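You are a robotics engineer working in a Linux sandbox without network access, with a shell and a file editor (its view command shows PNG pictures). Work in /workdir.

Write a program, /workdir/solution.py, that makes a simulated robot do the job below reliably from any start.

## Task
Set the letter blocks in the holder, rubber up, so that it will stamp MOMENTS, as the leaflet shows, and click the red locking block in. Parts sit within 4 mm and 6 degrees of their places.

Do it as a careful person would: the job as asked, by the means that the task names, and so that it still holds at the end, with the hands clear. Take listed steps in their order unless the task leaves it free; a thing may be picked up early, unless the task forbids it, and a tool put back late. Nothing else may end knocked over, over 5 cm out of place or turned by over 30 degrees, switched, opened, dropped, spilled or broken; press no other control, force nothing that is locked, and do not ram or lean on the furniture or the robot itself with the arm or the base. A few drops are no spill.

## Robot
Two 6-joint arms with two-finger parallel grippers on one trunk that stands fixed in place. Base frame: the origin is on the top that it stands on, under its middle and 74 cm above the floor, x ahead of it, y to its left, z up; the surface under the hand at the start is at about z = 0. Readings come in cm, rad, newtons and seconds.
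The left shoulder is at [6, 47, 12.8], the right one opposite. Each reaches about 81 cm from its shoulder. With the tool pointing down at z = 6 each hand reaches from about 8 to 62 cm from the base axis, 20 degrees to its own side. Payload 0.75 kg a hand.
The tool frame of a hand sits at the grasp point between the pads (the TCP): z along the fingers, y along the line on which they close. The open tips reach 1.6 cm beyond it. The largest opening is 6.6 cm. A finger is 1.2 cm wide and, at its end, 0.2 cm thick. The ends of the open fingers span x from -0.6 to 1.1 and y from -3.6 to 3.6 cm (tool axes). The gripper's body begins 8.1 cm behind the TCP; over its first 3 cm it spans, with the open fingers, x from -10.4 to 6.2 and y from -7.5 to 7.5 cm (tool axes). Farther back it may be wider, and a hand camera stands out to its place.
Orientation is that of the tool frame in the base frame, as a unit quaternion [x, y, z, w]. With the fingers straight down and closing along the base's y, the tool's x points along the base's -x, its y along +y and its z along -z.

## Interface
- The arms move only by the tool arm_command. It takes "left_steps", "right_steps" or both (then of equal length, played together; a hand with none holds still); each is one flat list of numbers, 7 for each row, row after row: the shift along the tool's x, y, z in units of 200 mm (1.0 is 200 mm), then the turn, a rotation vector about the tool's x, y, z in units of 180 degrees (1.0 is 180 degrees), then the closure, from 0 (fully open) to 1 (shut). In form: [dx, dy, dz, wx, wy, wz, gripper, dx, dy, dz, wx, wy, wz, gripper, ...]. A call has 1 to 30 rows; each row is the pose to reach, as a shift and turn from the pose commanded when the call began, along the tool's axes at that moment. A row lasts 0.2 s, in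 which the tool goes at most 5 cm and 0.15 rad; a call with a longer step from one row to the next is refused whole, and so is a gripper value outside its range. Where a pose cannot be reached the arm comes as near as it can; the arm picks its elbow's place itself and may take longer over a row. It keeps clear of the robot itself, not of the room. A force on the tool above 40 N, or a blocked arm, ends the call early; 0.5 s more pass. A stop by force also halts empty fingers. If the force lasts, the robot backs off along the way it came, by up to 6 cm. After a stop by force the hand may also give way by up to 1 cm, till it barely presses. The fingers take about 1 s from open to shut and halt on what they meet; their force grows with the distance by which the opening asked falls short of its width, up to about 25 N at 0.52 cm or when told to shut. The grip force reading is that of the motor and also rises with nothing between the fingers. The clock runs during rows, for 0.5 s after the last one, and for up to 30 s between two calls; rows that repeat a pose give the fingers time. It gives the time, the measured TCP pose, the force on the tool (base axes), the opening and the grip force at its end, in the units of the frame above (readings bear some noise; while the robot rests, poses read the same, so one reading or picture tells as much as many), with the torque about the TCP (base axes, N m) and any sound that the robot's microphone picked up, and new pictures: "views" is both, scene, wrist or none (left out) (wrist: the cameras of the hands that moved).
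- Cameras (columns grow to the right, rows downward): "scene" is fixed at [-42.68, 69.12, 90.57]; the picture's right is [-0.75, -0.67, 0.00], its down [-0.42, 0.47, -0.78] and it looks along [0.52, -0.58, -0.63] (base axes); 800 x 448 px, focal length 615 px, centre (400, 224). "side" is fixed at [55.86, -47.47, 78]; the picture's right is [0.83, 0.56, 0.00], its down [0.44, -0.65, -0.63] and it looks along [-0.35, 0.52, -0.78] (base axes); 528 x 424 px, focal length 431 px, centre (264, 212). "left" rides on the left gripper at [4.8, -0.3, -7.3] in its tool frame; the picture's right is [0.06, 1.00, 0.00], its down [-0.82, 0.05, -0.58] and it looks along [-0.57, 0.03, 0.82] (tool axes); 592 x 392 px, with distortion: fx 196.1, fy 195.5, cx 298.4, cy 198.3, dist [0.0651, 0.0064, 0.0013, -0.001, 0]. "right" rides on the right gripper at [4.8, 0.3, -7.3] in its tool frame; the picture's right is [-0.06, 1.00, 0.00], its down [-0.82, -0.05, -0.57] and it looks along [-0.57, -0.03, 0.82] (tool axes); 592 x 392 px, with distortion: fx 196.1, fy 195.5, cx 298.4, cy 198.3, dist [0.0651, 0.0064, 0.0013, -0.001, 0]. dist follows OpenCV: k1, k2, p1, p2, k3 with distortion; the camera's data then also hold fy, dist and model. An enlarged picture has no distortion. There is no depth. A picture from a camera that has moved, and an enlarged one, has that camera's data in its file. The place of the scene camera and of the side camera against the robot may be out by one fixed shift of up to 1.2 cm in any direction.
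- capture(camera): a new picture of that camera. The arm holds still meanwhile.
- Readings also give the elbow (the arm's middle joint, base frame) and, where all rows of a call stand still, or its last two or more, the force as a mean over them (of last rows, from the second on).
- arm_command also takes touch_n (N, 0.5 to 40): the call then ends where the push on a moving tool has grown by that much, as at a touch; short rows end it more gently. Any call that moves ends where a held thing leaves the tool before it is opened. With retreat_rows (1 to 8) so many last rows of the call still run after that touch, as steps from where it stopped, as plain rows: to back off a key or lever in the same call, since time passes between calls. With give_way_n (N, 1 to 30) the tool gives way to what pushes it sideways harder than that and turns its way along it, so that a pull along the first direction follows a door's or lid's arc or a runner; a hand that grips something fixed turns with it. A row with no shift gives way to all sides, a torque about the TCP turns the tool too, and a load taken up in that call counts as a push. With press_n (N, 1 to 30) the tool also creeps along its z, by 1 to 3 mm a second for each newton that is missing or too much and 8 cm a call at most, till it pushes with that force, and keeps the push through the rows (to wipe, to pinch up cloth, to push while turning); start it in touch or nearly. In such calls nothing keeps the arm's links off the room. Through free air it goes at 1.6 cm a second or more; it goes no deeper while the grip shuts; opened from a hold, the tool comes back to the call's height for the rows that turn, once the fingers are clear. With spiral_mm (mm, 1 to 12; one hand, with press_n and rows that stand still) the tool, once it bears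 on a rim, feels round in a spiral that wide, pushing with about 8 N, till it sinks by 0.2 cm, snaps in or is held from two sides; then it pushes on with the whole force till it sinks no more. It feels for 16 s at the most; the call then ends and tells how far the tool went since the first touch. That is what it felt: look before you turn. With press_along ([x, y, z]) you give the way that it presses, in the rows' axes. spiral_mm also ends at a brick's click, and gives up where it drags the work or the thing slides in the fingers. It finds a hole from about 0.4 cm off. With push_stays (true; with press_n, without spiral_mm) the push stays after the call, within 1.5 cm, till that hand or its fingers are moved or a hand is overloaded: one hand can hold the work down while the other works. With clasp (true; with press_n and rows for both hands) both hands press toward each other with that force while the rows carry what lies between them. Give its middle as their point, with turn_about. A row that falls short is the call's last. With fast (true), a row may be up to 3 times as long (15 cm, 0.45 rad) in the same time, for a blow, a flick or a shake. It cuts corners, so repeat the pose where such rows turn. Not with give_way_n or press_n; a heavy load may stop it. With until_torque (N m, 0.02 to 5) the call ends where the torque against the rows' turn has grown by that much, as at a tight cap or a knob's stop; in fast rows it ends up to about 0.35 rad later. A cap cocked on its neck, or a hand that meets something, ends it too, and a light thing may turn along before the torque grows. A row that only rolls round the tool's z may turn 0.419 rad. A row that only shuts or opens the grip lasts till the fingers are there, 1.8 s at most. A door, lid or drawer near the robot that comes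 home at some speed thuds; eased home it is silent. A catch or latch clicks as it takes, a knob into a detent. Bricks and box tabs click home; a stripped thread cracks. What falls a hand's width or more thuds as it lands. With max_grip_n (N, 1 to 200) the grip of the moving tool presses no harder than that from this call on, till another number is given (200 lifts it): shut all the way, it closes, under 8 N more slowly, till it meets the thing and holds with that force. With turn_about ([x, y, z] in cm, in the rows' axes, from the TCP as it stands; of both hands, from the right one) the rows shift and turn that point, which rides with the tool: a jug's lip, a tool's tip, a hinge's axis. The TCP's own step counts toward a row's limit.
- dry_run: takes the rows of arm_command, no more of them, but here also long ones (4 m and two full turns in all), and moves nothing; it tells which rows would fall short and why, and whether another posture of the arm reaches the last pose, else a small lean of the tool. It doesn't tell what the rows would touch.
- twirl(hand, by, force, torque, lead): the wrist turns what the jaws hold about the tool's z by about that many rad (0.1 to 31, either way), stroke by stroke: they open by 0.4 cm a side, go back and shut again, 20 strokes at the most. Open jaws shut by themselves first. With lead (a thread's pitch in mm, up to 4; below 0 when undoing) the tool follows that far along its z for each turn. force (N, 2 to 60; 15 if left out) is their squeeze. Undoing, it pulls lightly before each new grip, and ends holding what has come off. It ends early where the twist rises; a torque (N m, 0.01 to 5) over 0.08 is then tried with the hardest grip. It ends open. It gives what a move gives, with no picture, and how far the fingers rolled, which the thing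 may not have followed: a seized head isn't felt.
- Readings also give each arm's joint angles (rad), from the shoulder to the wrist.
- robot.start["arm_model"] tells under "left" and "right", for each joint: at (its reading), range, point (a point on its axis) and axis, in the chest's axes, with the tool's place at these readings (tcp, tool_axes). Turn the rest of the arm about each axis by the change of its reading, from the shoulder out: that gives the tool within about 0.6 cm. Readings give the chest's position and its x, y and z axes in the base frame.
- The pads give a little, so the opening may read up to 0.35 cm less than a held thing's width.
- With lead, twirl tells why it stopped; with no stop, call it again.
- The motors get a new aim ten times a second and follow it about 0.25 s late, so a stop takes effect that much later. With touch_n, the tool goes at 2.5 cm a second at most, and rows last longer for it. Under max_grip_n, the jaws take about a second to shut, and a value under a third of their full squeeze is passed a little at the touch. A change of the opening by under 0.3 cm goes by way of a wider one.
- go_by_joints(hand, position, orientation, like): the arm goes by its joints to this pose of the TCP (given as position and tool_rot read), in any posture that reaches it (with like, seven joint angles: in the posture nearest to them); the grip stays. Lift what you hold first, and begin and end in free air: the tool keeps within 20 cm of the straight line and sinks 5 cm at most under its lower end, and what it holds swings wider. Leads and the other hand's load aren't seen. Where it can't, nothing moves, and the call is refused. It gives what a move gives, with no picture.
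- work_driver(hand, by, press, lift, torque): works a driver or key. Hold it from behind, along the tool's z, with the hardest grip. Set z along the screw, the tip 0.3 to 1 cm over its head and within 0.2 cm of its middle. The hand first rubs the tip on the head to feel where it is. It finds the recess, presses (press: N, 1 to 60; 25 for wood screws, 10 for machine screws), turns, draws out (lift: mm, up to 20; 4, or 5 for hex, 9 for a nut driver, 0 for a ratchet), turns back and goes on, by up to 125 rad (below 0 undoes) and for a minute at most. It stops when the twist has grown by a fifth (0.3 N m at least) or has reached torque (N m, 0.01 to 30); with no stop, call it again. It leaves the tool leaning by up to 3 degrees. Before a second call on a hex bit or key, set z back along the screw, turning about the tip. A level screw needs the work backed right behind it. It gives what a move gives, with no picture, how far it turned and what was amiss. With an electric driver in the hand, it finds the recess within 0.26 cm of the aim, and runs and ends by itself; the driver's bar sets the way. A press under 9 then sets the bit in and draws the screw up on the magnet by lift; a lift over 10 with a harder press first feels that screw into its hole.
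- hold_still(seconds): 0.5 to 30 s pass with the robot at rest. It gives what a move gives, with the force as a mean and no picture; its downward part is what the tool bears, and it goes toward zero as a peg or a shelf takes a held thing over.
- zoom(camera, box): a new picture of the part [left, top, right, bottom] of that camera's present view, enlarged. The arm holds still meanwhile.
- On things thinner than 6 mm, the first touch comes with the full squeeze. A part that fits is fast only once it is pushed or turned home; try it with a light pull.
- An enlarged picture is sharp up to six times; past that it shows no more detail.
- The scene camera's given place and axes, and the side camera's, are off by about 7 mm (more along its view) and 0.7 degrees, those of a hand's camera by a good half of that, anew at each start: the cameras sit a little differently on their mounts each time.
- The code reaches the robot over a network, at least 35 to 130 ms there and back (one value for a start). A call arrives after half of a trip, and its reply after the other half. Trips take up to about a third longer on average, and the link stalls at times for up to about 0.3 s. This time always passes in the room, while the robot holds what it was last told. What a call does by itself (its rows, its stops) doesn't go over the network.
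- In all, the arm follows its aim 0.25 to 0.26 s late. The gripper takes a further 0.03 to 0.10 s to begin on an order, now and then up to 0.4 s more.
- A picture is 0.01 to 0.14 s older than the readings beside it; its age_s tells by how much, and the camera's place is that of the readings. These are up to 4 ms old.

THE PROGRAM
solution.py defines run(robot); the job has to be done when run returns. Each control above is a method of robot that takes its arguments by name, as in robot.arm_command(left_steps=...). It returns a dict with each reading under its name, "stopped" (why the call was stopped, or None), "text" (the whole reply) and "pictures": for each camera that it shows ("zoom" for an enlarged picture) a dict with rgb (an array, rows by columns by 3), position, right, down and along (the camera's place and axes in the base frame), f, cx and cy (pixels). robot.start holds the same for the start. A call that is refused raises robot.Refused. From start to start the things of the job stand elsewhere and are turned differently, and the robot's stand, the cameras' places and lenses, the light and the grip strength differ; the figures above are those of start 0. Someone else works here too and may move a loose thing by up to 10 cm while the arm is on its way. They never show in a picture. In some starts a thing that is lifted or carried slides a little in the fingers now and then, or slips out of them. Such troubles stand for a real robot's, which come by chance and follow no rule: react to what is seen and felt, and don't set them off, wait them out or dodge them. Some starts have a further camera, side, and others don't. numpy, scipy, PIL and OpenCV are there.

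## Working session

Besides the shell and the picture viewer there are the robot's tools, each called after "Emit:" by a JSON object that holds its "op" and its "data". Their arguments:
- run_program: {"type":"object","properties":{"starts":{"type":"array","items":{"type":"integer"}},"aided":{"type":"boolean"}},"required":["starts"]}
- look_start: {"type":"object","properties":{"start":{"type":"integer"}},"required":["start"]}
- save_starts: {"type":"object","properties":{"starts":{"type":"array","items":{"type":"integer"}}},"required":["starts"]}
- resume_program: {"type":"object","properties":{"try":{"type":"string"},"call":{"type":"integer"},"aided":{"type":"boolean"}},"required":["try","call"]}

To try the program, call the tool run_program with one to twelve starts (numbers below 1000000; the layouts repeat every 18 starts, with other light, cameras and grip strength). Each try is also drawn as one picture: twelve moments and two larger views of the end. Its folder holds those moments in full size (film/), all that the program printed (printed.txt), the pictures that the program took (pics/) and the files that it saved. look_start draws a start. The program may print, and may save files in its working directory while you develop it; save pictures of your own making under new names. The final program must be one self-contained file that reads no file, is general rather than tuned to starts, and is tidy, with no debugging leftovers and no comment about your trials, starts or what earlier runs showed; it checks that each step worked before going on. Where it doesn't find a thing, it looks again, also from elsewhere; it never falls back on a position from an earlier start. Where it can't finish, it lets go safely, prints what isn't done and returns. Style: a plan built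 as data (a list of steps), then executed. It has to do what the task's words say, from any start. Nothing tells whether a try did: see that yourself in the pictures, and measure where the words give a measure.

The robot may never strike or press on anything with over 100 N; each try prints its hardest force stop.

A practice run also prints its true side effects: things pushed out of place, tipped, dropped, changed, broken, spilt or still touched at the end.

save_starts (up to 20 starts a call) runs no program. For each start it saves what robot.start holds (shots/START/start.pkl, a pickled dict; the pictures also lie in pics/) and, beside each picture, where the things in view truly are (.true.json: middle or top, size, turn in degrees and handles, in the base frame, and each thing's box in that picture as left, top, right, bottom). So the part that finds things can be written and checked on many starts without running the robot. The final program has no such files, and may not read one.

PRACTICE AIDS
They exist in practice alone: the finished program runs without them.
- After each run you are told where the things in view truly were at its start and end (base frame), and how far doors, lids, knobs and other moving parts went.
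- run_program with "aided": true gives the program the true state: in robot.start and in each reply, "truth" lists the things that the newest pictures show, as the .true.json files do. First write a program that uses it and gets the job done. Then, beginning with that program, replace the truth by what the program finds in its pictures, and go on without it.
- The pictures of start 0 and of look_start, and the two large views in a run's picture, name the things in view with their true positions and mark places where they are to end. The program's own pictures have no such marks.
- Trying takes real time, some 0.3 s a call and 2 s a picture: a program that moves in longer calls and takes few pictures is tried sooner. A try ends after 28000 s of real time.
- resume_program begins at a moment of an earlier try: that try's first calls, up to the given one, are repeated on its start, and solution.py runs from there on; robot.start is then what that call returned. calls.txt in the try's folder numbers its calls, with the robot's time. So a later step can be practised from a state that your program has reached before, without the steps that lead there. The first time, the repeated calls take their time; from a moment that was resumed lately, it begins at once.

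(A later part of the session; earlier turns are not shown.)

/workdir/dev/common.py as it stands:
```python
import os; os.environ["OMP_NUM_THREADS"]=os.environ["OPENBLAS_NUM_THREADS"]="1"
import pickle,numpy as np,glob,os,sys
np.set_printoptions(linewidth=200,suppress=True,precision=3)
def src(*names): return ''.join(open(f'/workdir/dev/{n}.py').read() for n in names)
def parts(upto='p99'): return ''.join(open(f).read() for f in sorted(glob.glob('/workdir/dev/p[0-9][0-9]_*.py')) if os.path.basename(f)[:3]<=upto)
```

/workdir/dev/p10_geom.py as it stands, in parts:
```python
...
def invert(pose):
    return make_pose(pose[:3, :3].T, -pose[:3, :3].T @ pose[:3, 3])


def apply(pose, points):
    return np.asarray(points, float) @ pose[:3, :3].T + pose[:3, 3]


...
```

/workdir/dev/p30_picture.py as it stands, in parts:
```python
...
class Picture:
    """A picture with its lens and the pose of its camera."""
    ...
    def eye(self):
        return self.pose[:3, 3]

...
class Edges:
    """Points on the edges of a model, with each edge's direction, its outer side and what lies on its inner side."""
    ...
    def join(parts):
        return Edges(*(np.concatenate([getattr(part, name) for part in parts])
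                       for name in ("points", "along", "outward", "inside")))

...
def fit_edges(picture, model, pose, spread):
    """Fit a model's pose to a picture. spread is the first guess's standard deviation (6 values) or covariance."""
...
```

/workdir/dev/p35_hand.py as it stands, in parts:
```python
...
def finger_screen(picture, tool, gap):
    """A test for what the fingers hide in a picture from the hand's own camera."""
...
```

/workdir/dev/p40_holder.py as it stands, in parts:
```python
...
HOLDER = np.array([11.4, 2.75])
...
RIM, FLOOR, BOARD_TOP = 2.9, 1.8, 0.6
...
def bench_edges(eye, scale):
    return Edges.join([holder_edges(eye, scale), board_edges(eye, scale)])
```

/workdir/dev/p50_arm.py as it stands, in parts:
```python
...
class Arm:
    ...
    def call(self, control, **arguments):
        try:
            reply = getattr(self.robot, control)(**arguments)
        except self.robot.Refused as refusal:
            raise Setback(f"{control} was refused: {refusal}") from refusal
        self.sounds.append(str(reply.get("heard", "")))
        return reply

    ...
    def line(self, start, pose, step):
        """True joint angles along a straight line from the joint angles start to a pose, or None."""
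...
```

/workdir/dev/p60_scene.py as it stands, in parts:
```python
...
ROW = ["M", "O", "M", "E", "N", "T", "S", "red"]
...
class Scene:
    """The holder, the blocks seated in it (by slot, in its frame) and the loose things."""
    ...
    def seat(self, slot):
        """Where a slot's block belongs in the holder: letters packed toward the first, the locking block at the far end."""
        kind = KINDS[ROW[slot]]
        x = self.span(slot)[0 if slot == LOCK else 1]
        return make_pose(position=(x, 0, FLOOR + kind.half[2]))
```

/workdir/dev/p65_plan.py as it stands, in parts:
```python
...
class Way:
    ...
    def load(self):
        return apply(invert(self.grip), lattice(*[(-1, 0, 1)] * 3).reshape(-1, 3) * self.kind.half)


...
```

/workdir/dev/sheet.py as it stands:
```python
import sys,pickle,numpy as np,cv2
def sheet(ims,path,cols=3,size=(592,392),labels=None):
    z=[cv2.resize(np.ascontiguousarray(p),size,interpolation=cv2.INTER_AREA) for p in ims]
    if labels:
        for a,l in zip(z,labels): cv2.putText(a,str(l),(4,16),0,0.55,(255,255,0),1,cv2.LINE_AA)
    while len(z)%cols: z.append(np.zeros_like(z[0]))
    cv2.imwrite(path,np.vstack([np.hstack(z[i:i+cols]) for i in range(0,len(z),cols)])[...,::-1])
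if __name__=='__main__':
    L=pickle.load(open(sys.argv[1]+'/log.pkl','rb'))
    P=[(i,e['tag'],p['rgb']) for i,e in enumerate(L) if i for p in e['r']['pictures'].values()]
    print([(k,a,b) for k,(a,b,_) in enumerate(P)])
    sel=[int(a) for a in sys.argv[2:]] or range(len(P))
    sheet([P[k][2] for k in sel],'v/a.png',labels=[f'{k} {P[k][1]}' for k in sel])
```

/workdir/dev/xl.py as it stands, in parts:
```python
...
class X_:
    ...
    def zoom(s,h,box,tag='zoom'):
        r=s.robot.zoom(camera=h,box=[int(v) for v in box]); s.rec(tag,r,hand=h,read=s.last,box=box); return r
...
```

Emit:
{"op": "run_program", "data": {"starts": [1,4,5,13], "aided": true}}

```text
start 1: the program ran to its end; ended at 1073 s after 482 calls; force stops 0; side effects: none; picture: runs/020_start1/film.png
truly, at the start (base frame, cm): pink letter block middle [5.6, -24.3, 1.8], turned 178.0 degrees; yellow letter block middle [5.7, 16.6, 1.8], turned 88.0 degrees; pink letter block middle [22.0, 24.1, 2.0], turned -177.0 degrees; green letter block middle [24.7, -10.6, 2.0], turned 168.0 degrees; blue letter block middle [13.0, 30.6, 2.0], turned -77.0 degrees; orange letter block middle [21.9, -39.5, 1.4], turned -160.0 degrees; white letter block middle [12.8, -34.9, 1.6], turned 43.0 degrees; red locking block middle [35.7, 12.5, 1.0], turned 166.0 degrees; title stamp leaflet middle [48.0, -1.0, 13.3], turned -90.0 degrees; purple letter block middle [26.0, 2.5, 2.0], turned -95.0 degrees; blue project board middle [20.0, -1.0, 0.7], turned -90.0 degrees; grey letter block middle [20.0, -21.0, 2.0], turned -78.0 degrees; letter stamp holder middle [15.5, -1.0, 1.8], turned -90.0 degrees
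truly, at the end (base frame, cm): pink letter block middle [15.4, -9.6, 3.2], turned -90.0 degrees; yellow letter block middle [15.4, -6.7, 3.2], turned -90.0 degrees; pink letter block middle [15.4, -3.8, 3.2], turned -90.0 degrees; green letter block middle [15.3, -1.1, 3.2], turned -90.0 degrees; blue letter block middle [15.4, 1.2, 3.2], turned -90.0 degrees; orange letter block middle [15.3, 3.6, 3.2], turned -90.0 degrees; white letter block middle [15.4, 5.8, 3.2], turned -90.0 degrees; red locking block middle [15.4, 8.3, 3.1], turned 90.0 degrees; grey letter block middle [20.0, -21.0, 2.0], turned -78.0 degrees; green twine spool middle [51.5, 54.0, 2.5], turned 90.0 degrees; pink twine spool middle [52.5, -55.0, 2.5], turned 90.0 degrees; folded cream baby top middle [30.3, 73.6, 3.4], turned -89.0 degrees; folded blue baby top middle [30.4, 73.8, 1.4], turned -91.0 degrees; cream keepsake tray middle [30.2, 74.0, 1.3], turned -90.0 degrees
[68] set O in slot 2: O is no longer where it was
[113] set O in slot 2: O has slid in the fingers
sounds: 469:snap

start 4: the program ran to its end; ended at 730 s after 346 calls; force stops 0; side effects: none; picture: runs/020_start4/film.png
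truly, at the start (base frame, cm): pink letter block middle [46.2, -11.6, 2.0], turned 106.0 degrees; yellow letter block middle [48.1, 1.2, 2.0], turned 162.0 degrees; pink letter block middle [20.6, 21.1, 1.8], turned -12.0 degrees; green letter block middle [47.6, -22.0, 2.0], turned -52.0 degrees; blue letter block middle [45.8, 19.8, 2.0], turned -80.0 degrees; orange letter block middle [46.1, 14.6, 2.0], turned 64.0 degrees; white letter block middle [15.9, -0.5, 1.4], turned 23.0 degrees; red locking block middle [35.7, 28.2, 1.0], turned -67.0 degrees; letter stamp holder middle [30.5, -6.0, 1.8], turned -90.0 degrees; blue project board middle [35.0, -6.0, 0.7], turned -90.0 degrees; grey letter block middle [35.0, -26.0, 2.0], turned -78.0 degrees; purple letter block middle [41.0, -2.5, 2.0], turned -95.0 degrees; title stamp leaflet middle [63.4, -7.4, 13.3], turned -91.0 degrees
truly, at the end (base frame, cm): pink letter block middle [30.4, -14.6, 3.2], turned -90.0 degrees; yellow letter block middle [30.4, -11.7, 3.2], turned 90.0 degrees; pink letter block middle [30.4, -8.8, 3.2], turned -90.0 degrees; green letter block middle [30.4, -6.1, 3.2], turned -90.0 degrees; blue letter block middle [30.4, -3.8, 3.2], turned -90.0 degrees; orange letter block middle [30.4, -1.3, 3.2], turned -90.0 degrees; white letter block middle [30.4, 0.9, 3.2], turned -90.0 degrees; red locking block middle [30.4, 3.3, 3.1], turned 90.0 degrees; grey letter block middle [35.0, -26.0, 2.0], turned -78.0 degrees; folded cream baby top middle [45.3, 68.6, 3.4], turned -89.0 degrees; folded blue baby top middle [45.4, 68.8, 1.4], turned -91.0 degrees; cream keepsake tray middle [45.2, 69.0, 1.3], turned -90.0 degrees; letter stamp holder middle [30.4, -5.9, 1.8], turned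 -90.0 degrees; green twine spool middle [66.5, 49.0, 2.5], turned 90.0 degrees; blue project board middle [35.0, -6.0, 0.7], turned -90.0 degrees
sounds: 332:snap

start 5: the program ran to its end; ended at 570 s after 279 calls; force stops 0; side effects: none; picture: runs/020_start5/film.png
truly, at the start (base frame, cm): pink letter block middle [6.6, 7.5, 2.0], turned -95.0 degrees; yellow letter block middle [8.8, -14.0, 2.0], turned -81.0 degrees; pink letter block middle [12.5, 29.6, 2.0], turned -34.0 degrees; green letter block middle [4.9, -9.5, 1.7], turned -163.0 degrees; blue letter block middle [8.7, -0.7, 2.0], turned 76.0 degrees; orange letter block middle [29.7, 20.5, 2.0], turned -78.0 degrees; white letter block middle [23.4, -29.8, 2.0], turned -86.0 degrees; red locking block middle [23.8, -6.5, 1.9], turned -158.0 degrees; title stamp leaflet middle [47.8, -0.8, 13.3], turned -88.0 degrees; purple letter block middle [26.0, 2.5, 2.0], turned -95.0 degrees; grey letter block middle [20.0, -21.0, 2.0], turned -78.0 degrees; blue project board middle [20.0, -1.0, 0.7], turned -90.0 degrees; letter stamp holder middle [15.5, -1.0, 1.8], turned -90.0 degrees
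truly, at the end (base frame, cm): pink letter block middle [15.4, -9.7, 3.2], turned -90.0 degrees; yellow letter block middle [15.4, -6.8, 3.2], turned 90.0 degrees; pink letter block middle [15.4, -3.9, 3.2], turned -90.0 degrees; green letter block middle [15.4, -1.2, 3.2], turned -90.0 degrees; blue letter block middle [15.4, 1.1, 3.2], turned 90.0 degrees; orange letter block middle [15.4, 3.6, 3.2], turned -90.0 degrees; white letter block middle [15.4, 6.0, 3.2], turned -90.0 degrees; red locking block middle [15.4, 8.2, 3.1], turned -90.0 degrees; grey letter block middle [20.0, -21.0, 2.0], turned -78.0 degrees; green twine spool middle [51.5, 54.0, 2.5], turned 90.0 degrees; pink twine spool middle [52.5, -55.0, 2.5], turned 90.0 degrees; folded cream baby top middle [30.2, 73.6, 3.4], turned -89.0 degrees; folded blue baby top middle [30.4, 73.8, 1.4], turned -91.0 degrees; cream keepsake tray middle [30.2, 74.0, 1.3], turned -90.0 degrees
sounds: 267:snap

start 13: the program ran to its end; ended at 794 s after 353 calls; force stops 0; side effects: none; picture: runs/020_start13/film.png
truly, at the start (base frame, cm): pink letter block middle [29.5, 13.4, 2.0], turned 83.0 degrees; yellow letter block middle [34.8, -21.3, 2.0], turned 107.0 degrees; pink letter block middle [24.2, 37.6, 1.4], turned -148.0 degrees; green letter block middle [43.2, -20.3, 2.0], turned 86.0 degrees; blue letter block middle [42.5, 16.5, 2.0], turned 124.0 degrees; orange letter block middle [22.0, -35.5, 1.2], turned 65.0 degrees; white letter block middle [32.3, -40.6, 1.4], turned -30.0 degrees; red locking block middle [42.5, -8.5, 1.9], turned 41.0 degrees; purple letter block middle [36.0, 2.5, 2.0], turned -95.0 degrees; grey letter block middle [30.0, -21.0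, 2.0], turned -78.0 degrees; blue project board middle [30.0, -1.0, 0.7], turned -90.0 degrees; letter stamp holder middle [25.5, -1.0, 1.8], turned -90.0 degrees; title stamp leaflet middle [58.0, -1.0, 13.3], turned -90.0 degrees
truly, at the end (base frame, cm): pink letter block middle [25.4, -9.7, 3.2], turned -90.0 degrees; yellow letter block middle [25.4, -6.8, 3.2], turned 90.0 degrees; pink letter block middle [25.4, -3.9, 3.2], turned -90.0 degrees; green letter block middle [25.4, -1.2, 3.2], turned -90.0 degrees; blue letter block middle [25.4, 1.1, 3.2], turned 90.0 degrees; orange letter block middle [25.4, 3.6, 3.2], turned -90.0 degrees; white letter block middle [25.4, 5.8, 3.2], turned -91.0 degrees; red locking block middle [25.4, 8.2, 3.1], turned 89.0 degrees; grey letter block middle [30.0, -21.0, 2.0], turned -78.0 degrees; folded cream baby top middle [40.2, 73.6, 3.4], turned -89.0 degrees; folded blue baby top middle [40.4, 73.8, 1.4], turned -91.0 degrees; cream keepsake tray middle [40.2, 74.0, 1.3], turned -90.0 degrees; green twine spool middle [61.5, 54.0, 2.5], turned 90.0 degrees; pink twine spool middle [62.5, -55.0, 2.5], turned 90.0 degrees
sounds: 341:snap
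```

```bash
cd /workdir/runs; for n in 1 4 5 13; do echo "== $n"; grep -E "home|press|seated (S|T|red)|in \[-[89]" 020_start$n/notes.txt | tail -17 | cut -c1-110 | grep -vE "seated T" ; done; echo; sed -n 14,45p 020_start1/notes.txt | cut -c1-200
```

```text
== 1
[314] home [0.1  0.06 0.13] [0.  0.4 0.1] [1.4 4.2 2.9]
[371] home [0.14 0.02 0.26] [ 0.   0.2 -0.1] [-0.8  7.9  2.9]
[375] seated S 1.17 0.84 [0.1  0.02 0.24] [-1.  -3.   0.2]
[383] seated S 0.87 0.66 [0.1  0.03 0.15] [-0.9 -2.5  0.5]
[449] seated S 0.57 0.8 [0.5  0.02 0.15] [-0.6  0.7  0.2]
[456] in [-8.84 -0.11  3.85] [ 3.7 -0.4  0.1] [ 1.7 -1.2  1.2]
[459] seated S 0.64 0.8 [0.38 0.02 0.12] [-0.6 -0.1  0.7]
[466] in [-8.97 -0.1   3.6 ] [ 3.7 -0.3  0.2] [ 0.1  1.3 -0.7]
[468] home [ 0.12 -0.06  0.16] [ 0.2 -1.1  0. ] [ 0.2 -7.3 -1.4]
[469] press 7 snap [-0.2 -3.2 -1.6] [ 0.02 -0.15 -0.03]
[473] seated red 0.79 0.64 [ 0.16 -0.    0.1 ] [-1.  -0.3 -0.1]
[481] seated red 0.68 0.68 [0.08 0.02 0.1 ] [ 0.  -0.2 -0.5]
[481] seated S 1.19 0.88 [ 0.12 -0.01  0.22] [-1.7 -1.5 -0. ]
== 4
[256] home [0.16 0.15 0.28] [-0.1  0.2  0.1] [-3.1  6.9  1.3]
[260] seated S 1.17 0.84 [0.09 0.03 0.16] [-0.6 -3.2 -0. ]
[267] seated S 1.2 0.89 [ 0.09 -0.01  0.27] [ 1.6  1.6 -0.4]
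[309] seated S 1.28 0.85 [-0.07  0.01  0.2 ] [ 0.4  1.6 -0.3]
[316] in [-9.01 -0.24  3.84] [ 3.7 -0.3 -0.2] [ 0.7  0.1 -0.1]
[320] seated S 1.27 0.84 [-0.1   0.04  0.2 ] [ 0.7  1.8 -0. ]
[325] in [-9.16 -0.07  3.55] [3.6 0.1 0.4] [ 0.2  2.5 -2.1]
[327] home [-0.12  0.02 -0.12] [ 0.1 -0.3  0. ] [ 2.3 -3.8 -0.1]
[328] press 7  [-0.4  0.3  0.4] [ 0.03 -0.01 -0.07]
[330] press 11  [ 1.1 -2.3  1.8] [ 0.03  0.01 -0.06]
[332] press 15 snap [ 0.8 -1.6  2.5] [ 0.01  0.09 -0.2 ]
[336] seated red 0.72 0.88 [0.08 0.02 0.01] [ 0.3 -0.9  0.1]
[345] seated red 0.62 0.76 [ 0.08 -0.   -0.01] [-0.5  0.5 -0.2]
[345] seated S 0.43 0.76 [0.06 0.07 0.1 ] [-0.4  0.4 -0.4]
== 5
[140] home [0.19 0.01 0.19] [0.3 0.4 0.1] [-1.1 -0.9 -1.3]
[170] home [-0.07  0.1   0.14] [-0.1  0.7  0. ] [-1.8  9.3  2.7]
[195] home [0.24 0.09 0.19] [ 0.1 -0.   0.1] [-1.1  3.5  2. ]
[230] home [ 0.15 -0.04  0.21] [0.1 0.2 0.1] [0.5 2.8 4.8]
[234] seated S 0.95 0.83 [-0.29 -0.02  0.21] [0.  2.6 0.3]
[241] seated S 1.18 0.75 [-0.23 -0.03  0.12] [-2.5 -3.2  0.2]
[258] seated S 1.03 0.72 [-0.17 -0.02  0.22] [0.6 1.3 0. ]
[264] in [-8.99 -0.08  3.48] [ 3.6 -0.1 -0.4] [ 0.8  0.3 -1.6]
[266] home [-0.04  0.    0.1 ] [ 0.2 -0.5 -0.2] [-0.7 -6.7  0.7]
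[267] press 7 snap [-0.5 -1.2  1.4] [ 0.07 -0.19 -0.03]
[271] seated red 0.57 0.89 [ 0.08  0.01 -0.04] [ 0.1 -4.2 -0. ]
[278] seated red 0.71 0.56 [ 0.05 -0.   -0.04] [-0.8  0.1 -0.3]
[278] seated S 1.2 0.86 [-0.11 -0.02  0.22] [-1.1 -4.1 -0.2]
== 13
[293] home [ 0.21 -0.13  0.27] [0.1 0.3 0.1] [ 0.  -0.8  0. ]
[297] seated S 0.95 0.8 [-0.23  0.03  0.16] [-0.1  3.1 -0.1]
[304] seated S -0.86 0.21 [-0.47  0.37 -0.07] [-1.8  0.6 -1. ]
[306] seated S 1.21 0.86 [-0.24  0.02  0.19] [ 0.2  0.1 -0.2]
[322] seated S 0.65 0.62 [-0.16  0.04  0.16] [0.5 1.7 0. ]
[330] in [-9.01 -0.17  3.81] [ 3.5 -0.  -0.3] [-0.3 -3.2 -0.6]
[333] seated S 0.95 0.68 [0.14 0.04 0.17] [ 0.5  3.1 -0.4]
[338] in [-8.93 -0.14  3.65] [ 3.5  0.3 -0.3] [ 1.7  2.4 -0.3]
[340] home [-0.15  0.01  0.23] [-0.  -0.1 -0.1] [-0.9 -4.6 -0.3]
[341] press 7 snap [ 0.3 -0.2  2.1] [ 0.08 -0.13  0.04]
[345] seated red 0.61 0.85 [ 0.05  0.   -0.02] [-0.8 -3.1 -0.3]
[352] seated red 0.67 0.77 [ 0.07  0.   -0.  ] [-0.7  0.3 -1.2]
[352] seated S 0.7 0.74 [ 0.14 -0.01  0.06] [-0.8 -1.7 -0.5]

[57] home [ 0.07 -0.05  0.06] [0.2 0.4 0.1] [-0.2  3.1 -1.2]
[61] holder 0.66 210 [ 0.    0.   -0.02] [ 0.  -0.1  0. ]
[61] seated M 1.63 0.71 [-0.03  0.    0.08] [-0.   1.7  0.1]
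[64] examine O left [ 5.5 16.6  1.9] [(O, 1.47, 0.4, 15, [0, 0, 1])]
[64] way O left 0.4 21 None
[68] follow 0.86 0.28 [0.85 0.16 0.29] [ 2.8  1.9 -1.3]
[68] PRINT set O in slot 2: O is no longer where it was
[93] survey [0.82 0.84 0.8  0.82 0.82 0.76 0.8  0.77 0.7  0.72] [15.26 -1.02 -1.57] A:1.63[26  3] M:1.29[22 24] T:1.13[ 22 -39] N:1.01[13 31] E:1.00[ 24 -11] O:0.82[ 6 17] red:0.72[35 13] R:0.55[ 20 -
[96] examine O left [ 5.6 16.5  1.9] [(O, 1.31, 0.39, 22, [0, 0, 1])]
[96] way O left 0.4 28 None
[100] follow 0.72 0.39 [-0.3  -0.08  0.96] [ 4.7 -2.3 -7.7]
[102] follow 0.81 0.39 [ 0.13 -0.01 -0.26] [-0.2 -1.7 -0.1]
[104] follow 0.87 0.36 [ 0.1  -0.02 -0.22] [ 0.3 -0.8 -0.1]
[106] took 2.61 [ 0.05  0.09 -0.04]
[109] holder 0.88 146 [ 0.07 -0.02 -0.01] [ 0.  -0.2  0. ]
[109] grip 1.2 0.49 [-0.05 -0.16  0.34 -0.23  5.15 -0.29]
[113] holder 0.87 69 [0.02 0.   0.02] [ 0.1 -0.1  0. ]
[113] grip 1.61 0.52 [ -1.18   0.16   1.43  -0.37 -18.81   0.35]
[113] PRINT set O in slot 2: O has slid in the fingers
[117] grip 1.56 0.42 [ 0.24  0.11 -0.27 -3.52  3.12 -1.64]
[164] survey [0.81 0.81 0.81 0.83 0.82 0.81 0.77 0.81 0.82 0.76 0.73 0.79 0.77 0.68 0.74 0.78 0.75 0.74 0.72 0.73] [15.23 -1.04 -1.57] A:1.51[26  3] O:1.37[ 9 21] M:1.36[22 24] T:1.25[ 22 -40] N:1.05[
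[167] examine O left [ 9.2 20.9  1.9] [(O, 1.8, 0.78, 0, [0, 0, 1]), (O, 1.8, 0.78, 0, [0, 0, 1])]
[167] way O left 0.4 6 None
[171] follow 1.81 0.74 [ 0.66  0.23 -0.03] [ 0.1 -1.1 -0.2]
[174] follow 1.8 0.7 [ 0.03  0.05 -0.01] [ 0.  -0.   0.1]
[176] follow 1.76 0.72 [0.01 0.02 0.01] [ 0.  -0.3  0.1]
[177] took 2.87 [-0.11 -0.12  0.08]
[180] holder 0.9 149 [ 0.05 -0.03 -0.03] [-0.  -0.1  0. ]
[180] grip 1.78 0.7 [-0.09 -0.01  0.04 -0.06  0.84  0.19]
[182] holder 0.86 70 [0.02 0.   0.02] [ 0.1 -0.1 -0. ]
[182] grip 1.77 0.63 [ 0.01 -0.    0.01  0.07 -0.48 -0.17]
[182] seated M 0.95 0.56 [ 0.09  0.03 -0.  ] [-0.6 -1.2 -0.4]
```

```bash
cd /workdir/dev; python - <<'EOF'
import pickle,numpy as np
np.set_printoptions(suppress=True,precision=2,linewidth=200)
for f,a0,a1 in (('020_start13',320,342),('020_start1',448,470)):
    L=pickle.load(open(f'/workdir/runs/{f}/log.pkl','rb')); print(f)
    for i in range(a0,a1):
        n,a,r=L[i]
        if n!='arm_command':
            print(' ',i,[(t['name'][:3],t['centre']) for t in r.get('truth',[]) if t['name'][:3] in('whi','red','ora','let')]); continue
        h=[k for k in a if 'steps' in k][0][:-6]
        print(' ',i,h,r[h+'_position'],r[h+'_wrist_force'])
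EOF
```

```text
020_start13
  320 right [25.08, 8.41, 6.44] [0.4, 0.4, -1.8]
  321 right [25.0, 8.48, 6.67] [0.4, 3.3, -0.6]
  322 [('ora', [25.4, 3.5, 3.2]), ('whi', [25.4, 6.0, 3.2]), ('red', [25.4, 8.2, 4.9]), ('let', [25.4, -1.1, 1.8])]
  323 right [25.16, 8.04, 6.31] [1.0, 2.5, -0.9]
  324 right [25.02, 8.1, 6.75] [-0.9, -3.1, -1.0]
  325 right [24.96, 8.21, 6.56] [2.2, 4.0, 0.5]
  326 right [24.98, 8.12, 6.51] [-0.8, -0.3, -1.2]
  327 right [24.99, 8.16, 6.15] [-0.5, -1.1, -0.6]
  328 right [25.02, 8.0, 6.02] [-0.3, -3.6, -1.7]
  329 right [25.06, 8.12, 5.78] [-0.1, 1.6, -1.3]
  330 right [25.14, 7.99, 5.58] [-0.3, -3.2, -0.6]
  331 right [24.98, 8.08, 6.71] [1.0, 2.5, -1.0]
  332 right [25.0, 8.81, 7.05] [0.0, -3.5, -1.4]
  333 [('ora', [25.4, 3.5, 3.2]), ('whi', [25.4, 5.7, 3.2]), ('red', [25.4, 8.6, 5.3]), ('let', [25.4, -1.1, 1.8])]
  334 right [24.87, 8.15, 6.49] [0.5, 0.6, -1.1]
  335 right [24.98, 8.18, 6.51] [0.9, 0.5, -1.6]
  336 right [25.02, 8.24, 5.9] [0.6, 3.3, 0.4]
  337 right [25.0, 8.19, 5.85] [2.2, 4.4, -0.5]
  338 right [25.12, 8.03, 5.42] [1.7, 2.4, -0.3]
  339 right [25.32, 8.14, 5.01] [2.1, 3.7, -0.5]
  340 right [25.41, 8.44, 5.02] [-0.9, -4.6, -0.3]
  341 right [25.37, 8.41, 4.83] [0.3, -0.2, 2.1]
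020_start1
  448 left [14.92, 8.6, 6.55] [-0.6, 0.5, -1.5]
  449 [('ora', [15.4, 3.4, 3.2]), ('whi', [15.4, 5.6, 3.2]), ('red', [15.4, 8.7, 5.0]), ('let', [15.4, -1.1, 1.8])]
  450 left [14.83, 8.21, 6.32] [0.3, 1.1, -0.7]
  451 left [14.86, 8.07, 5.75] [-0.7, 0.1, -1.3]
  452 left [14.85, 8.12, 5.75] [-0.3, -4.9, 0.1]
  453 left [14.85, 8.13, 5.77] [0.1, -2.3, 1.0]
  454 left [14.84, 8.13, 5.74] [0.7, -3.2, 1.8]
  455 left [14.84, 8.13, 5.75] [0.3, -2.1, 1.3]
  456 left [15.02, 8.0, 5.54] [1.7, -1.2, 1.2]
  457 left [14.85, 8.3, 6.5] [-0.2, -0.9, -0.5]
  458 left [14.87, 8.99, 6.41] [1.3, -3.4, -0.8]
  459 [('ora', [15.4, 3.5, 3.2]), ('whi', [15.4, 5.7, 3.2]), ('red', [15.3, 9.1, 4.8]), ('let', [15.4, -1.0, 1.8])]
  460 left [14.75, 8.21, 6.34] [0.5, 0.8, -1.2]
  461 left [14.96, 8.16, 6.3] [0.7, -1.0, 0.3]
  462 left [14.76, 8.14, 6.25] [-0.7, -0.8, -1.1]
  463 left [14.91, 8.05, 6.36] [0.4, -2.2, 0.0]
  464 left [14.9, 8.11, 6.36] [-0.1, 0.7, -1.5]
  465 left [14.88, 8.12, 5.81] [0.6, -1.4, -0.1]
  466 left [15.04, 8.04, 5.28] [0.1, 1.3, -0.7]
  467 left [15.25, 8.02, 4.88] [-0.6, -0.7, 0.2]
  468 left [15.21, 8.16, 4.92] [0.2, -7.3, -1.4]
  469 left [15.23, 8.08, 4.73] [-0.2, -3.2, -1.6]
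```

```bash
cd /workdir; cat > solution.py <<'EOF'
def run(robot):
    robot.zoom(camera="right", box=[160, 95, 290, 181])
    robot.zoom(camera="right", box=[220, 110, 286, 154])
EOF
```

```text
(no output)
```

Emit:
{"op": "resume_program", "data": {"try": "002_start0", "call": 5}}

```text
start 0: the program ran to its end; ended at 9 s after 2 calls; force stops 0; side effects: none; picture: runs/021_start0/film.png
truly, at the start (base frame, cm): pink letter block middle [41.2, -10.0, 2.0], turned 141.0 degrees; yellow letter block middle [35.2, -8.0, 2.0], turned 76.0 degrees; pink letter block middle [23.0, 25.3, 2.0], turned -119.0 degrees; green letter block middle [35.7, -31.1, 2.0], turned 131.0 degrees; blue letter block middle [12.1, -8.0, 1.4], turned -3.0 degrees; orange letter block middle [38.2, -18.8, 2.0], turned -98.0 degrees; white letter block middle [31.3, 6.9, 2.0], turned 62.0 degrees; red locking block middle [45.3, -2.4, 1.3], turned 89.0 degrees; grey letter block middle [30.0, -21.0, 2.0], turned -78.0 degrees; letter stamp holder middle [25.5, -1.0, 1.8], turned -90.0 degrees; blue project board middle [30.0, -1.0, 0.7], turned -90.0 degrees; purple letter block middle [36.0, 2.5, 2.0], turned -95.0 degrees; title stamp leaflet middle [58.6, 3.5, 13.3], turned -91.0 degrees
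truly, at the end (base frame, cm): pink letter block middle [41.2, -10.0, 2.0], turned 141.0 degrees; yellow letter block middle [35.2, -8.0, 2.0], turned 76.0 degrees; pink letter block middle [23.0, 25.3, 2.0], turned -119.0 degrees; green letter block middle [35.7, -31.1, 2.0], turned 131.0 degrees; blue letter block middle [12.1, -8.0, 1.4], turned -3.0 degrees; orange letter block middle [38.2, -18.8, 2.0], turned -98.0 degrees; white letter block middle [31.3, 6.9, 2.0], turned 62.0 degrees; red locking block middle [45.3, -2.4, 1.3], turned 89.0 degrees; purple letter block middle [36.0, 2.5, 2.0], turned -95.0 degrees; title stamp leaflet middle [58.6, 3.5, 13.3], turned -91.0 degrees; blue project board middle [30.0, -1.0, 0.7], turned -90.0 degrees; letter stamp holder middle [25.5, -1.0, 1.8], turned -90.0 degrees; grey letter block middle [30.0, -21.0, 2.0], turned -78.0 degrees; green twine spool middle [61.5, 54.0, 2.5], turned 90.0 degrees; folded cream baby top middle [40.2, 73.6, 3.4], turned -89.0 degrees; folded blue baby top middle [40.4, 73.8, 1.4], turned -91.0 degrees
```

```bash
cd /workdir/dev; cat > t_leaf.py <<'EOF'
import glob,cv2,json,numpy as np
from scipy.ndimage import map_coordinates as mc
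F=sorted(glob.glob('../runs/021_start0/pics/*zoom.png'))
im=cv2.imread(F[0]).astype(float); g=im.mean(2)
m=(g<70).astype(np.uint8); m=cv2.morphologyEx(m,cv2.MORPH_CLOSE,np.ones((9,9)))
c=max((c for c in cv2.findContours(m,cv2.RETR_EXTERNAL,cv2.CHAIN_APPROX_NONE)[0] if cv2.boundingRect(c)[0]>3),key=cv2.contourArea)
q=cv2.approxPolyDP(c,8,True)[:,0].astype(float); print(q)
q=q[np.argsort(q[:,0])]; l=q[:2][np.argsort(q[:2,1])]; r=q[-2:][np.argsort(q[-2:,1])]; Q=[l[0],r[0],r[1],l[1]]
lines=[]
for a,b in zip(Q,Q[1:]+Q[:1]):
    n=np.array([(b-a)[1],-(b-a)[0]])/np.linalg.norm(b-a); P=[]
    for s in np.linspace(.1,.9,40):
        t=np.arange(-4,4,.05); p=a+s*(b-a)+t[:,None]*n; v=mc(g,[p[:,1],p[:,0]],order=3)
        P.append(p[np.argmax(np.gradient(v))])
    vx,vy,x,y=cv2.fitLine(np.float32(P),cv2.DIST_HUBER,0,.01,.01)[:,0]; lines.append(np.cross([x,y,1],[x+vx,y+vy,1]))
C=np.array([np.cross(lines[i-1],lines[i]) for i in range(4)]); C=C[:,:2]/C[:,2:]
for w in (0.0,):
    S=200; H=cv2.getPerspectiveTransform(np.float32(C),np.float32([[0,0],[22.8*S,0],[22.8*S,5.5*S],[0,5.5*S]]))
    R=cv2.warpPerspective(im,H,(int(22.8*S),int(5.5*S)),flags=cv2.INTER_CUBIC)
    v=np.r_[R[int(1.38*S):int(1.5*S)],R[int(4.0*S):int(4.12*S)]].max(2).mean(0); v=cv2.GaussianBlur(v[None],(0,0),3)[0]
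    print('minima',[round(i/S-11.4,3) for i in range(8,len(v)-8) if v[i]==v[max(0,i-40):i+40].min() and v[max(0,i-40):i+40].max()-v[i]>8])
    v=R[:,int(1.35*S):int(1.45*S)].max(2).mean(1); print('across',[round(i/S-2.75,3) for i in range(8,len(v)-8) if v[i]==v[max(0,i-40):i+40].min()], 'aspect',np.linalg.norm(C[1]-C[0])/np.linalg.norm(C[3]-C[0]))
cv2.imwrite('../v/a.png',np.clip(cv2.resize(R,None,fx=.32,fy=.32,interpolation=cv2.INTER_AREA)*1.8,0,255))
EOF
python t_leaf.py
```

```text
[[520. 123.]
 [ 45. 143.]
 [ 56. 260.]
 [525. 240.]]
minima [-11.345, -10.165, -7.015, -4.28, -1.145, 1.09, 3.635, 6.02, 8.11, 10.17, 11.34]
across [-2.69, -2.135, -1.51, -0.945, -0.615, -0.24, 0.225, 0.48, 0.765, 1.505, 2.03, 2.7] aspect 4.02102544463583[ WARN:0@1.907] global loadsave.cpp:1063 imwrite_ Unsupported depth image for selected encoder is fallbacked to CV_8U.
```

View /workdir/v/a.png

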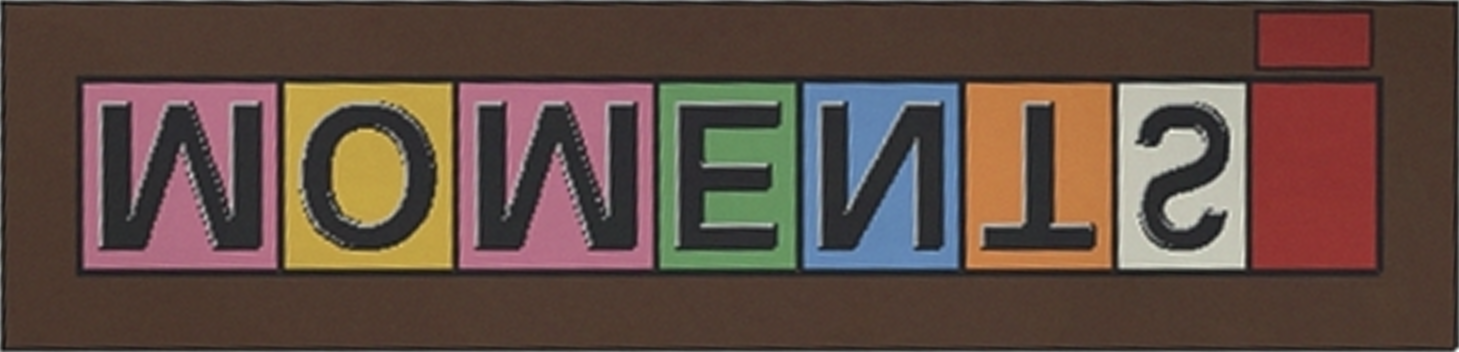

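```bash
cd /workdir/dev; cat > show.py <<'EOF'
"""show.py RUN call[:word] ... : pictures with the fitted edges drawn in"""
import sys,pickle,numpy as np,cv2
from sheet import sheet
run=sys.argv[1]; L=pickle.load(open(f'/workdir/runs/{run}/log.pkl','rb')); N=pickle.load(open(f'/workdir/runs/{run}/notes.pkl','rb'))
ims=[];K=1.3 if len(sys.argv)<7 else 0.85
for a in sys.argv[2:]:
    i=int(a); im=list(L[i][2]['pictures'].values())[0]['rgb'].astype(float); im=np.clip(im*210/np.percentile(im,99.5),0,255).astype(np.uint8)
    im=cv2.resize(im,None,fx=K,fy=K,interpolation=cv2.INTER_CUBIC)
    for k,n in enumerate(n for n in N if n[1]==i and n[2] is not None):
        for x,y in n[2]: cv2.circle(im,(int(round(((x+.5)*K-.5)*8)),int(round(((y+.5)*K-.5)*8))),7,[(0,255,0),(0,255,255),(255,255,0),(255,0,255)][k%4],-1,cv2.LINE_AA,3)
    ims.append(im)
sheet(ims,'/workdir/v/a.png',cols=2 if K>1 else 3,size=ims[0].shape[1::-1],labels=sys.argv[2:])
EOF
python show.py 020_start1 446 449 459 473; grep -E "^\[(446|449|459|473)\]" ../runs/020_start1/notes.txt
```

```text
[449] holder 0.78 129 [0.01 0.05 0.  ] [0. 0. 0.]
[449] grip 0.92 0.71 [ 0.01 -0.   -0.01 -0.19 -0.27 -0.16]
[449] seated S 0.57 0.8 [0.5  0.02 0.15] [-0.6  0.7  0.2]
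[459] holder 0.74 122 [ 0.   -0.01 -0.  ] [ 0. -0.  0.]
[459] grip 0.9 0.67 [-0.    0.    0.02  0.04  0.07 -0.09]
[459] seated S 0.64 0.8 [0.38 0.02 0.12] [-0.6 -0.1  0.7]
[473] holder 0.74 128 [ 0.   -0.    0.01] [-0.  -0.1 -0. ]
[473] seated red 0.79 0.64 [ 0.16 -0.    0.1 ] [-1.  -0.3 -0.1]Traceback (most recent call last):
  File "/workdir/dev/show.py", line 7, in <module>
    i=int(a); im=list(L[i][2]['pictures'].values())[0]['rgb'].astype(float); im=np.clip(im*210/np.percentile(im,99.5),0,255).astype(np.uint8)
                 ~~~~~~~~~~~~~~~~~~~~~~~~~~~~~~~~~~^^^
IndexError: list index out of range
```

View /workdir/v/a.png

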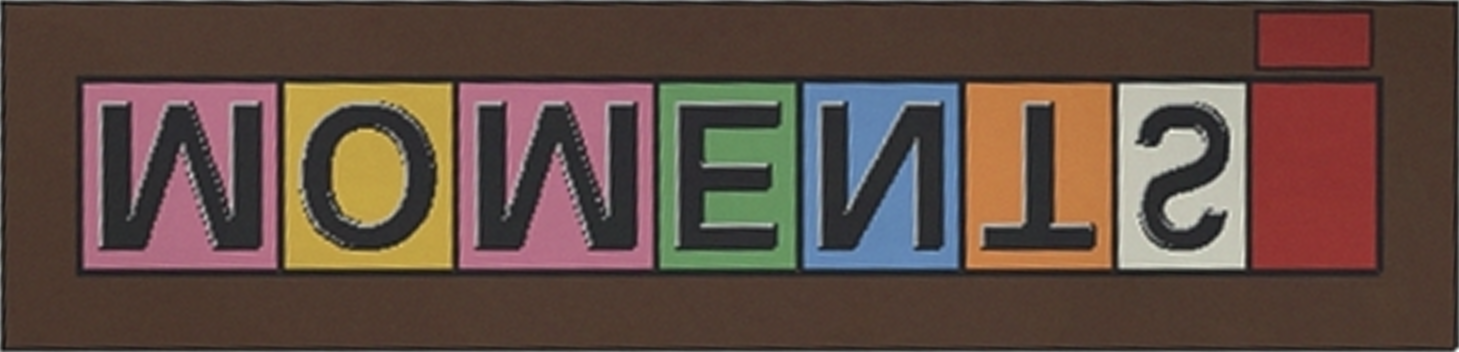

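```bash
cd /workdir/dev; grep -E "^\[44[0-8]\]" ../runs/020_start1/notes.txt; python show.py 020_start1 447 449 459 473
```

```text
[440] follow 0.79 0.71 [ 0.14  0.01 -0.07] [0.  1.6 0.2]
[443] follow 0.83 0.73 [0.01 0.02 0.03] [0.  0.  0.1]
[444] took 2.84 [-0.05  0.03 -0.04]
[447] holder 0.78 208 [ 0.04  0.01 -0.05] [-0.  0.  0.]
[447] grip 0.92 0.69 [-0.04 -0.   -0.03 -0.3   0.59 -0.1 ]
```

View /workdir/v/a.png

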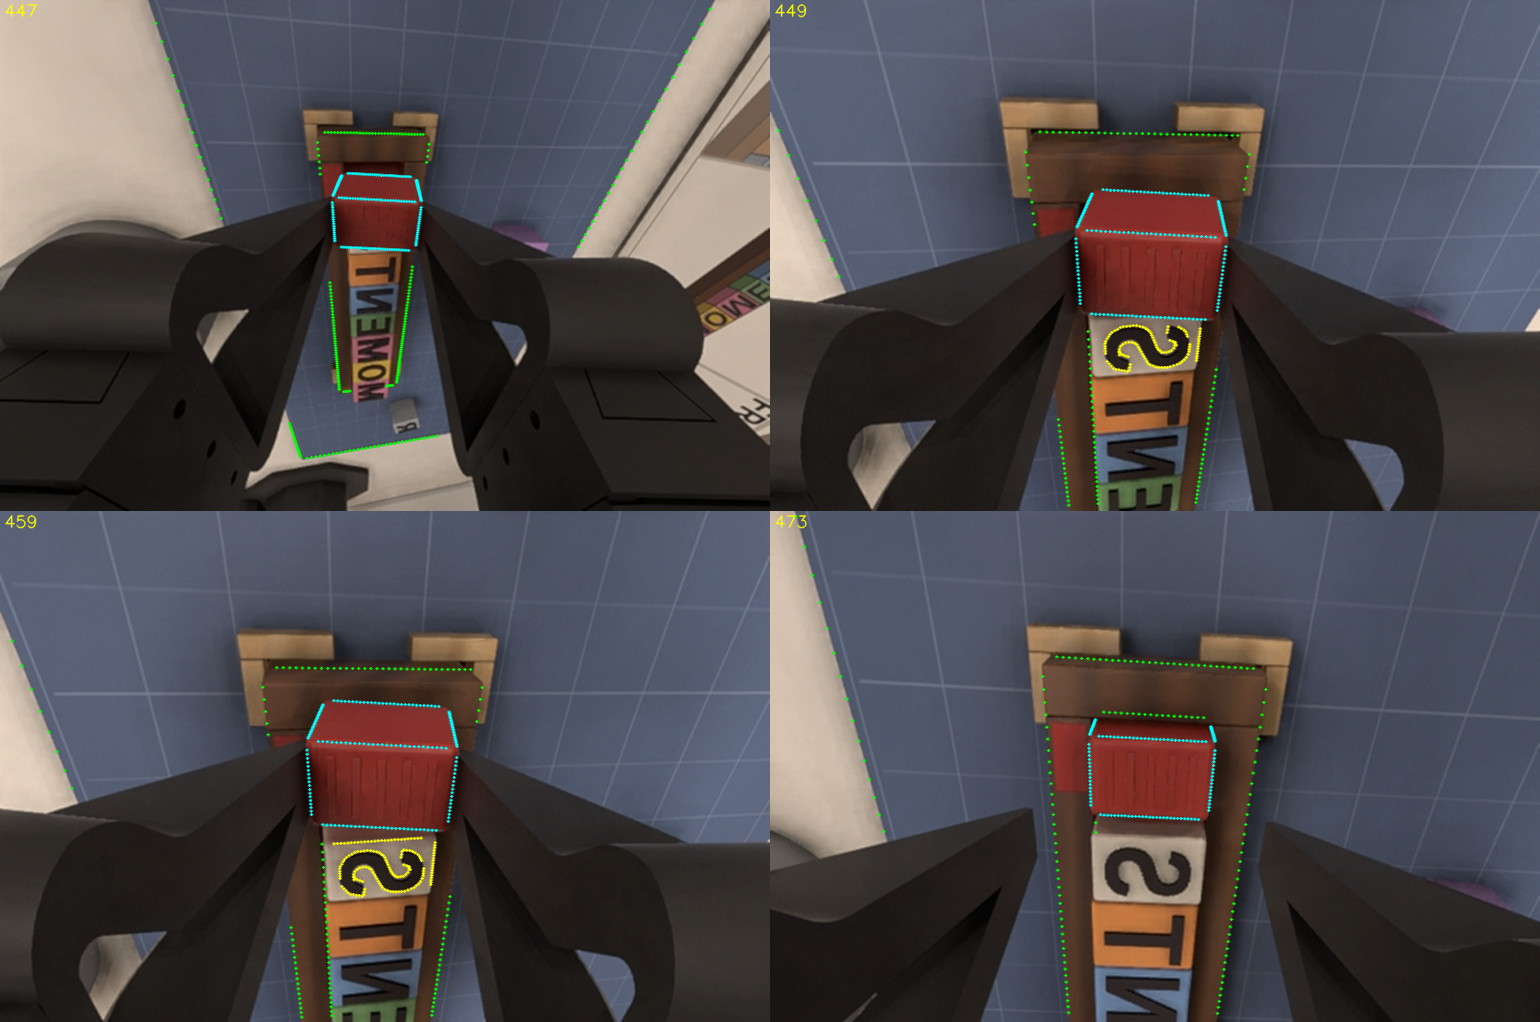

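```bash
cd /workdir/dev; cat > nt.py <<'EOF'
"""Offline access to noted pictures."""
from sv import *
def noted(run,words):
    L=pickle.load(open(f'/workdir/runs/{run}/log.pkl','rb')); N=pickle.load(open(f'/workdir/runs/{run}/notes.pkl','rb'))
    for k,n in enumerate(N):
        if n[0].split()[1] in words and n[4] is not None:
            name,bal,pose,tool,gap,boxes=n[4]
            p=Picture(list(L[n[1]][2]['pictures'].values())[0],bal); p.pose,p.tool,p.gap,p.boxes=pose,tool,gap,boxes
            p.fingers=finger_screen(p,tool,gap)
            yield n,p,N[k+1:k+6],L[n[1]][2].get('truth',[])
EOF
cat > t_h.py <<'EOF'
from nt import *
def model(z,half):
    def m(eye,scale):
        lines=[bench_edges(eye,scale)]
        for s in (-1,1):
            if s*eye[0]-HOLDER[0]>0.3: lines.append(Edges.line((s*HOLDER[0],-half,z),(s*HOLDER[0],half,z),s*X,"holder",0.15))
        return Edges.join(lines)
    return m
def mark(base):
    def m(eye,scale):
        return Edges.join([base(eye,scale)]+[Edges.line((x,-2.6,RIM),(x,-1.7,RIM),s*X,"red",0.08) for x,s in ((-8.25,1),(-10.1,-1))])
    return m
M=[bench_edges,model(0.6,1.0),model(1.2,2.4),mark(bench_edges),mark(model(1.2,2.4))]
class C: pass
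sc=Scene(C); seats={}
for s,n in enumerate(ROW): seats.setdefault(n,[]).append(sc.seat(s)[0,3])
rows=[]
for run in sys.argv[1:]:
    for n,p,later,T in noted(run,['holder']):
        S=[l for l in later if l[1]==n[1] and l[0].split()[1]=='seated' and float(l[0].split()[4])>0.6 and l[0].split()[2]!='S']
        if not S: continue
        es=[]
        for m in M:
            f=fit_edges(p,m,n[3],[0.25,0.25,0.1,0.004,0.004,0.008])
            x=(invert(f.pose)@S[0][3])[0,3]; es.append(min((x-s for s in seats[S[0][0].split()[2]]),key=abs))
        ex=apply(invert(n[3]),p.eye)[0]
        rows.append([ex,*es])
        if np.abs(es).max()>0.25: print(run,n[1],S[0][0].split()[2],round(ex,1),np.round(es,2))
R=np.array(rows)
for lo,hi in ((-30,-11.4),(-11.4,0),(0,11.4),(11.4,30)):
    k=(R[:,0]>lo)&(R[:,0]<=hi); print(lo,hi,k.sum(),R[k,1:].mean(0).round(2),R[k,1:].std(0).round(2))
EOF
timeout 550 python t_h.py 020_start1 020_start4 020_start5 020_start13
```

```text
020_start1 479 E -11.7 [0.31 0.31 0.31 0.23 0.23]
020_start5 174 N -8.0 [-0.26 -0.26 -0.26 -0.26 -0.26]
020_start5 276 E -11.8 [0.3 0.3 0.3 0.2 0.2]
020_start13 280 T -2.3 [0.34 0.34 0.34 0.1  0.1 ]
020_start13 304 T -14.7 [1.21 1.21 1.21 1.2  1.21]
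020_start13 350 E -11.7 [0.57 0.57 0.57 0.57 0.57]
-30 -11.4 10 [0.31 0.29 0.29 0.27 0.27] [0.33 0.35 0.34 0.35 0.35]
-11.4 0 24 [0.05 0.05 0.05 0.04 0.04] [0.12 0.12 0.12 0.11 0.11]
0 11.4 32 [0.05 0.05 0.05 0.07 0.07] [0.07 0.07 0.07 0.07 0.07]
11.4 30 8 [0.04 0.04 0.04 0.05 0.05] [0.07 0.07 0.07 0.08 0.08]
```

```bash
cd /workdir/dev; python - <<'EOF'
s=open('t_h.py').read()
s=s[:s.index('rows=[]')]+'''
COL={'M':'pink','O':'yellow','E':'green','N':'blue','T':'orange','S':'white','red':'red'}
for run in sys.argv[1:]:
    for n,p,later,T in noted(run,['holder']):
        S=[l for l in later if l[1]==n[1] and l[0].split()[1]=='seated' and float(l[0].split()[4])>0.6]
        ex=apply(invert(n[3]),p.eye)[0]
        if not S or abs(ex)<11.6: continue
        S=S[0] if ex>0 else S[-1]; name=S[0].split()[2]
        h=[t for t in T if 'holder' in t['name']]; b=[t for t in T if t['name'].startswith(COL[name]) and t['centre'][2]>2.9]
        if not h or not b: continue
        es=[]
        for m in M:
            f=fit_edges(p,m,n[3],[0.25,0.25,0.1,0.004,0.004,0.008])
            x=(invert(f.pose)@S[3])[0,3]; es.append(min((x+t['centre'][1]-h[0]['centre'][1] for t in b),key=abs))
        print(run,n[1],name,round(ex,1),np.round(es,2))
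'''
open('t_h2.py','w').write(s)
EOF
timeout 550 python t_h2.py 020_start1 020_start4 020_start5 020_start13
```

```text
020_start1 61 M 13.1 [-0.08 -0.08 -0.08 -0.08 -0.08]
020_start1 360 T -12.3 [0.11 0.1  0.1  0.06 0.07]
020_start1 383 S -15.0 [-0.   -0.   -0.01 -0.01 -0.02]
020_start1 449 S -14.0 [ 0.4   0.4   0.15  0.4  -0.07]
020_start1 459 S -14.3 [0.28 0.28 0.05 0.28 0.05]
020_start1 473 red -13.7 [ 0.16 -0.02 -0.01 -0.03 -0.02]
020_start1 479 T -11.7 [0.12 0.12 0.12 0.04 0.04]
020_start4 58 M 13.2 [-0.07 -0.07 -0.06 -0.07 -0.06]
020_start4 246 T -13.5 [0.12 0.12 0.11 0.11 0.09]
020_start4 260 S -13.0 [-0.01 -0.01  0.   -0.01 -0.02]
020_start4 345 S -18.6 [0.06 0.03 0.03 0.06 0.03]
020_start5 236 M 12.1 [0.06 0.06 0.06 0.06 0.06]
020_start5 273 M 12.2 [-0. -0. -0. -0. -0.]
020_start5 276 T -11.8 [0.23 0.23 0.23 0.13 0.13]
020_start13 79 M 11.9 [0.13 0.13 0.13 0.15 0.15]
020_start13 92 O 15.0 [0.06 0.06 0.06 0.09 0.09]
020_start13 299 M 12.7 [0.04 0.04 0.04 0.04 0.04]
020_start13 304 T -14.7 [1.21 1.21 1.21 1.2  1.21]
020_start13 347 M 12.8 [-0.09 -0.09 -0.09 -0.09 -0.09]
020_start13 350 T -11.7 [0.79 0.79 0.79 0.78 0.78]
020_start13 352 S -18.1 [0.14 0.11 0.15 0.13 0.15]
```

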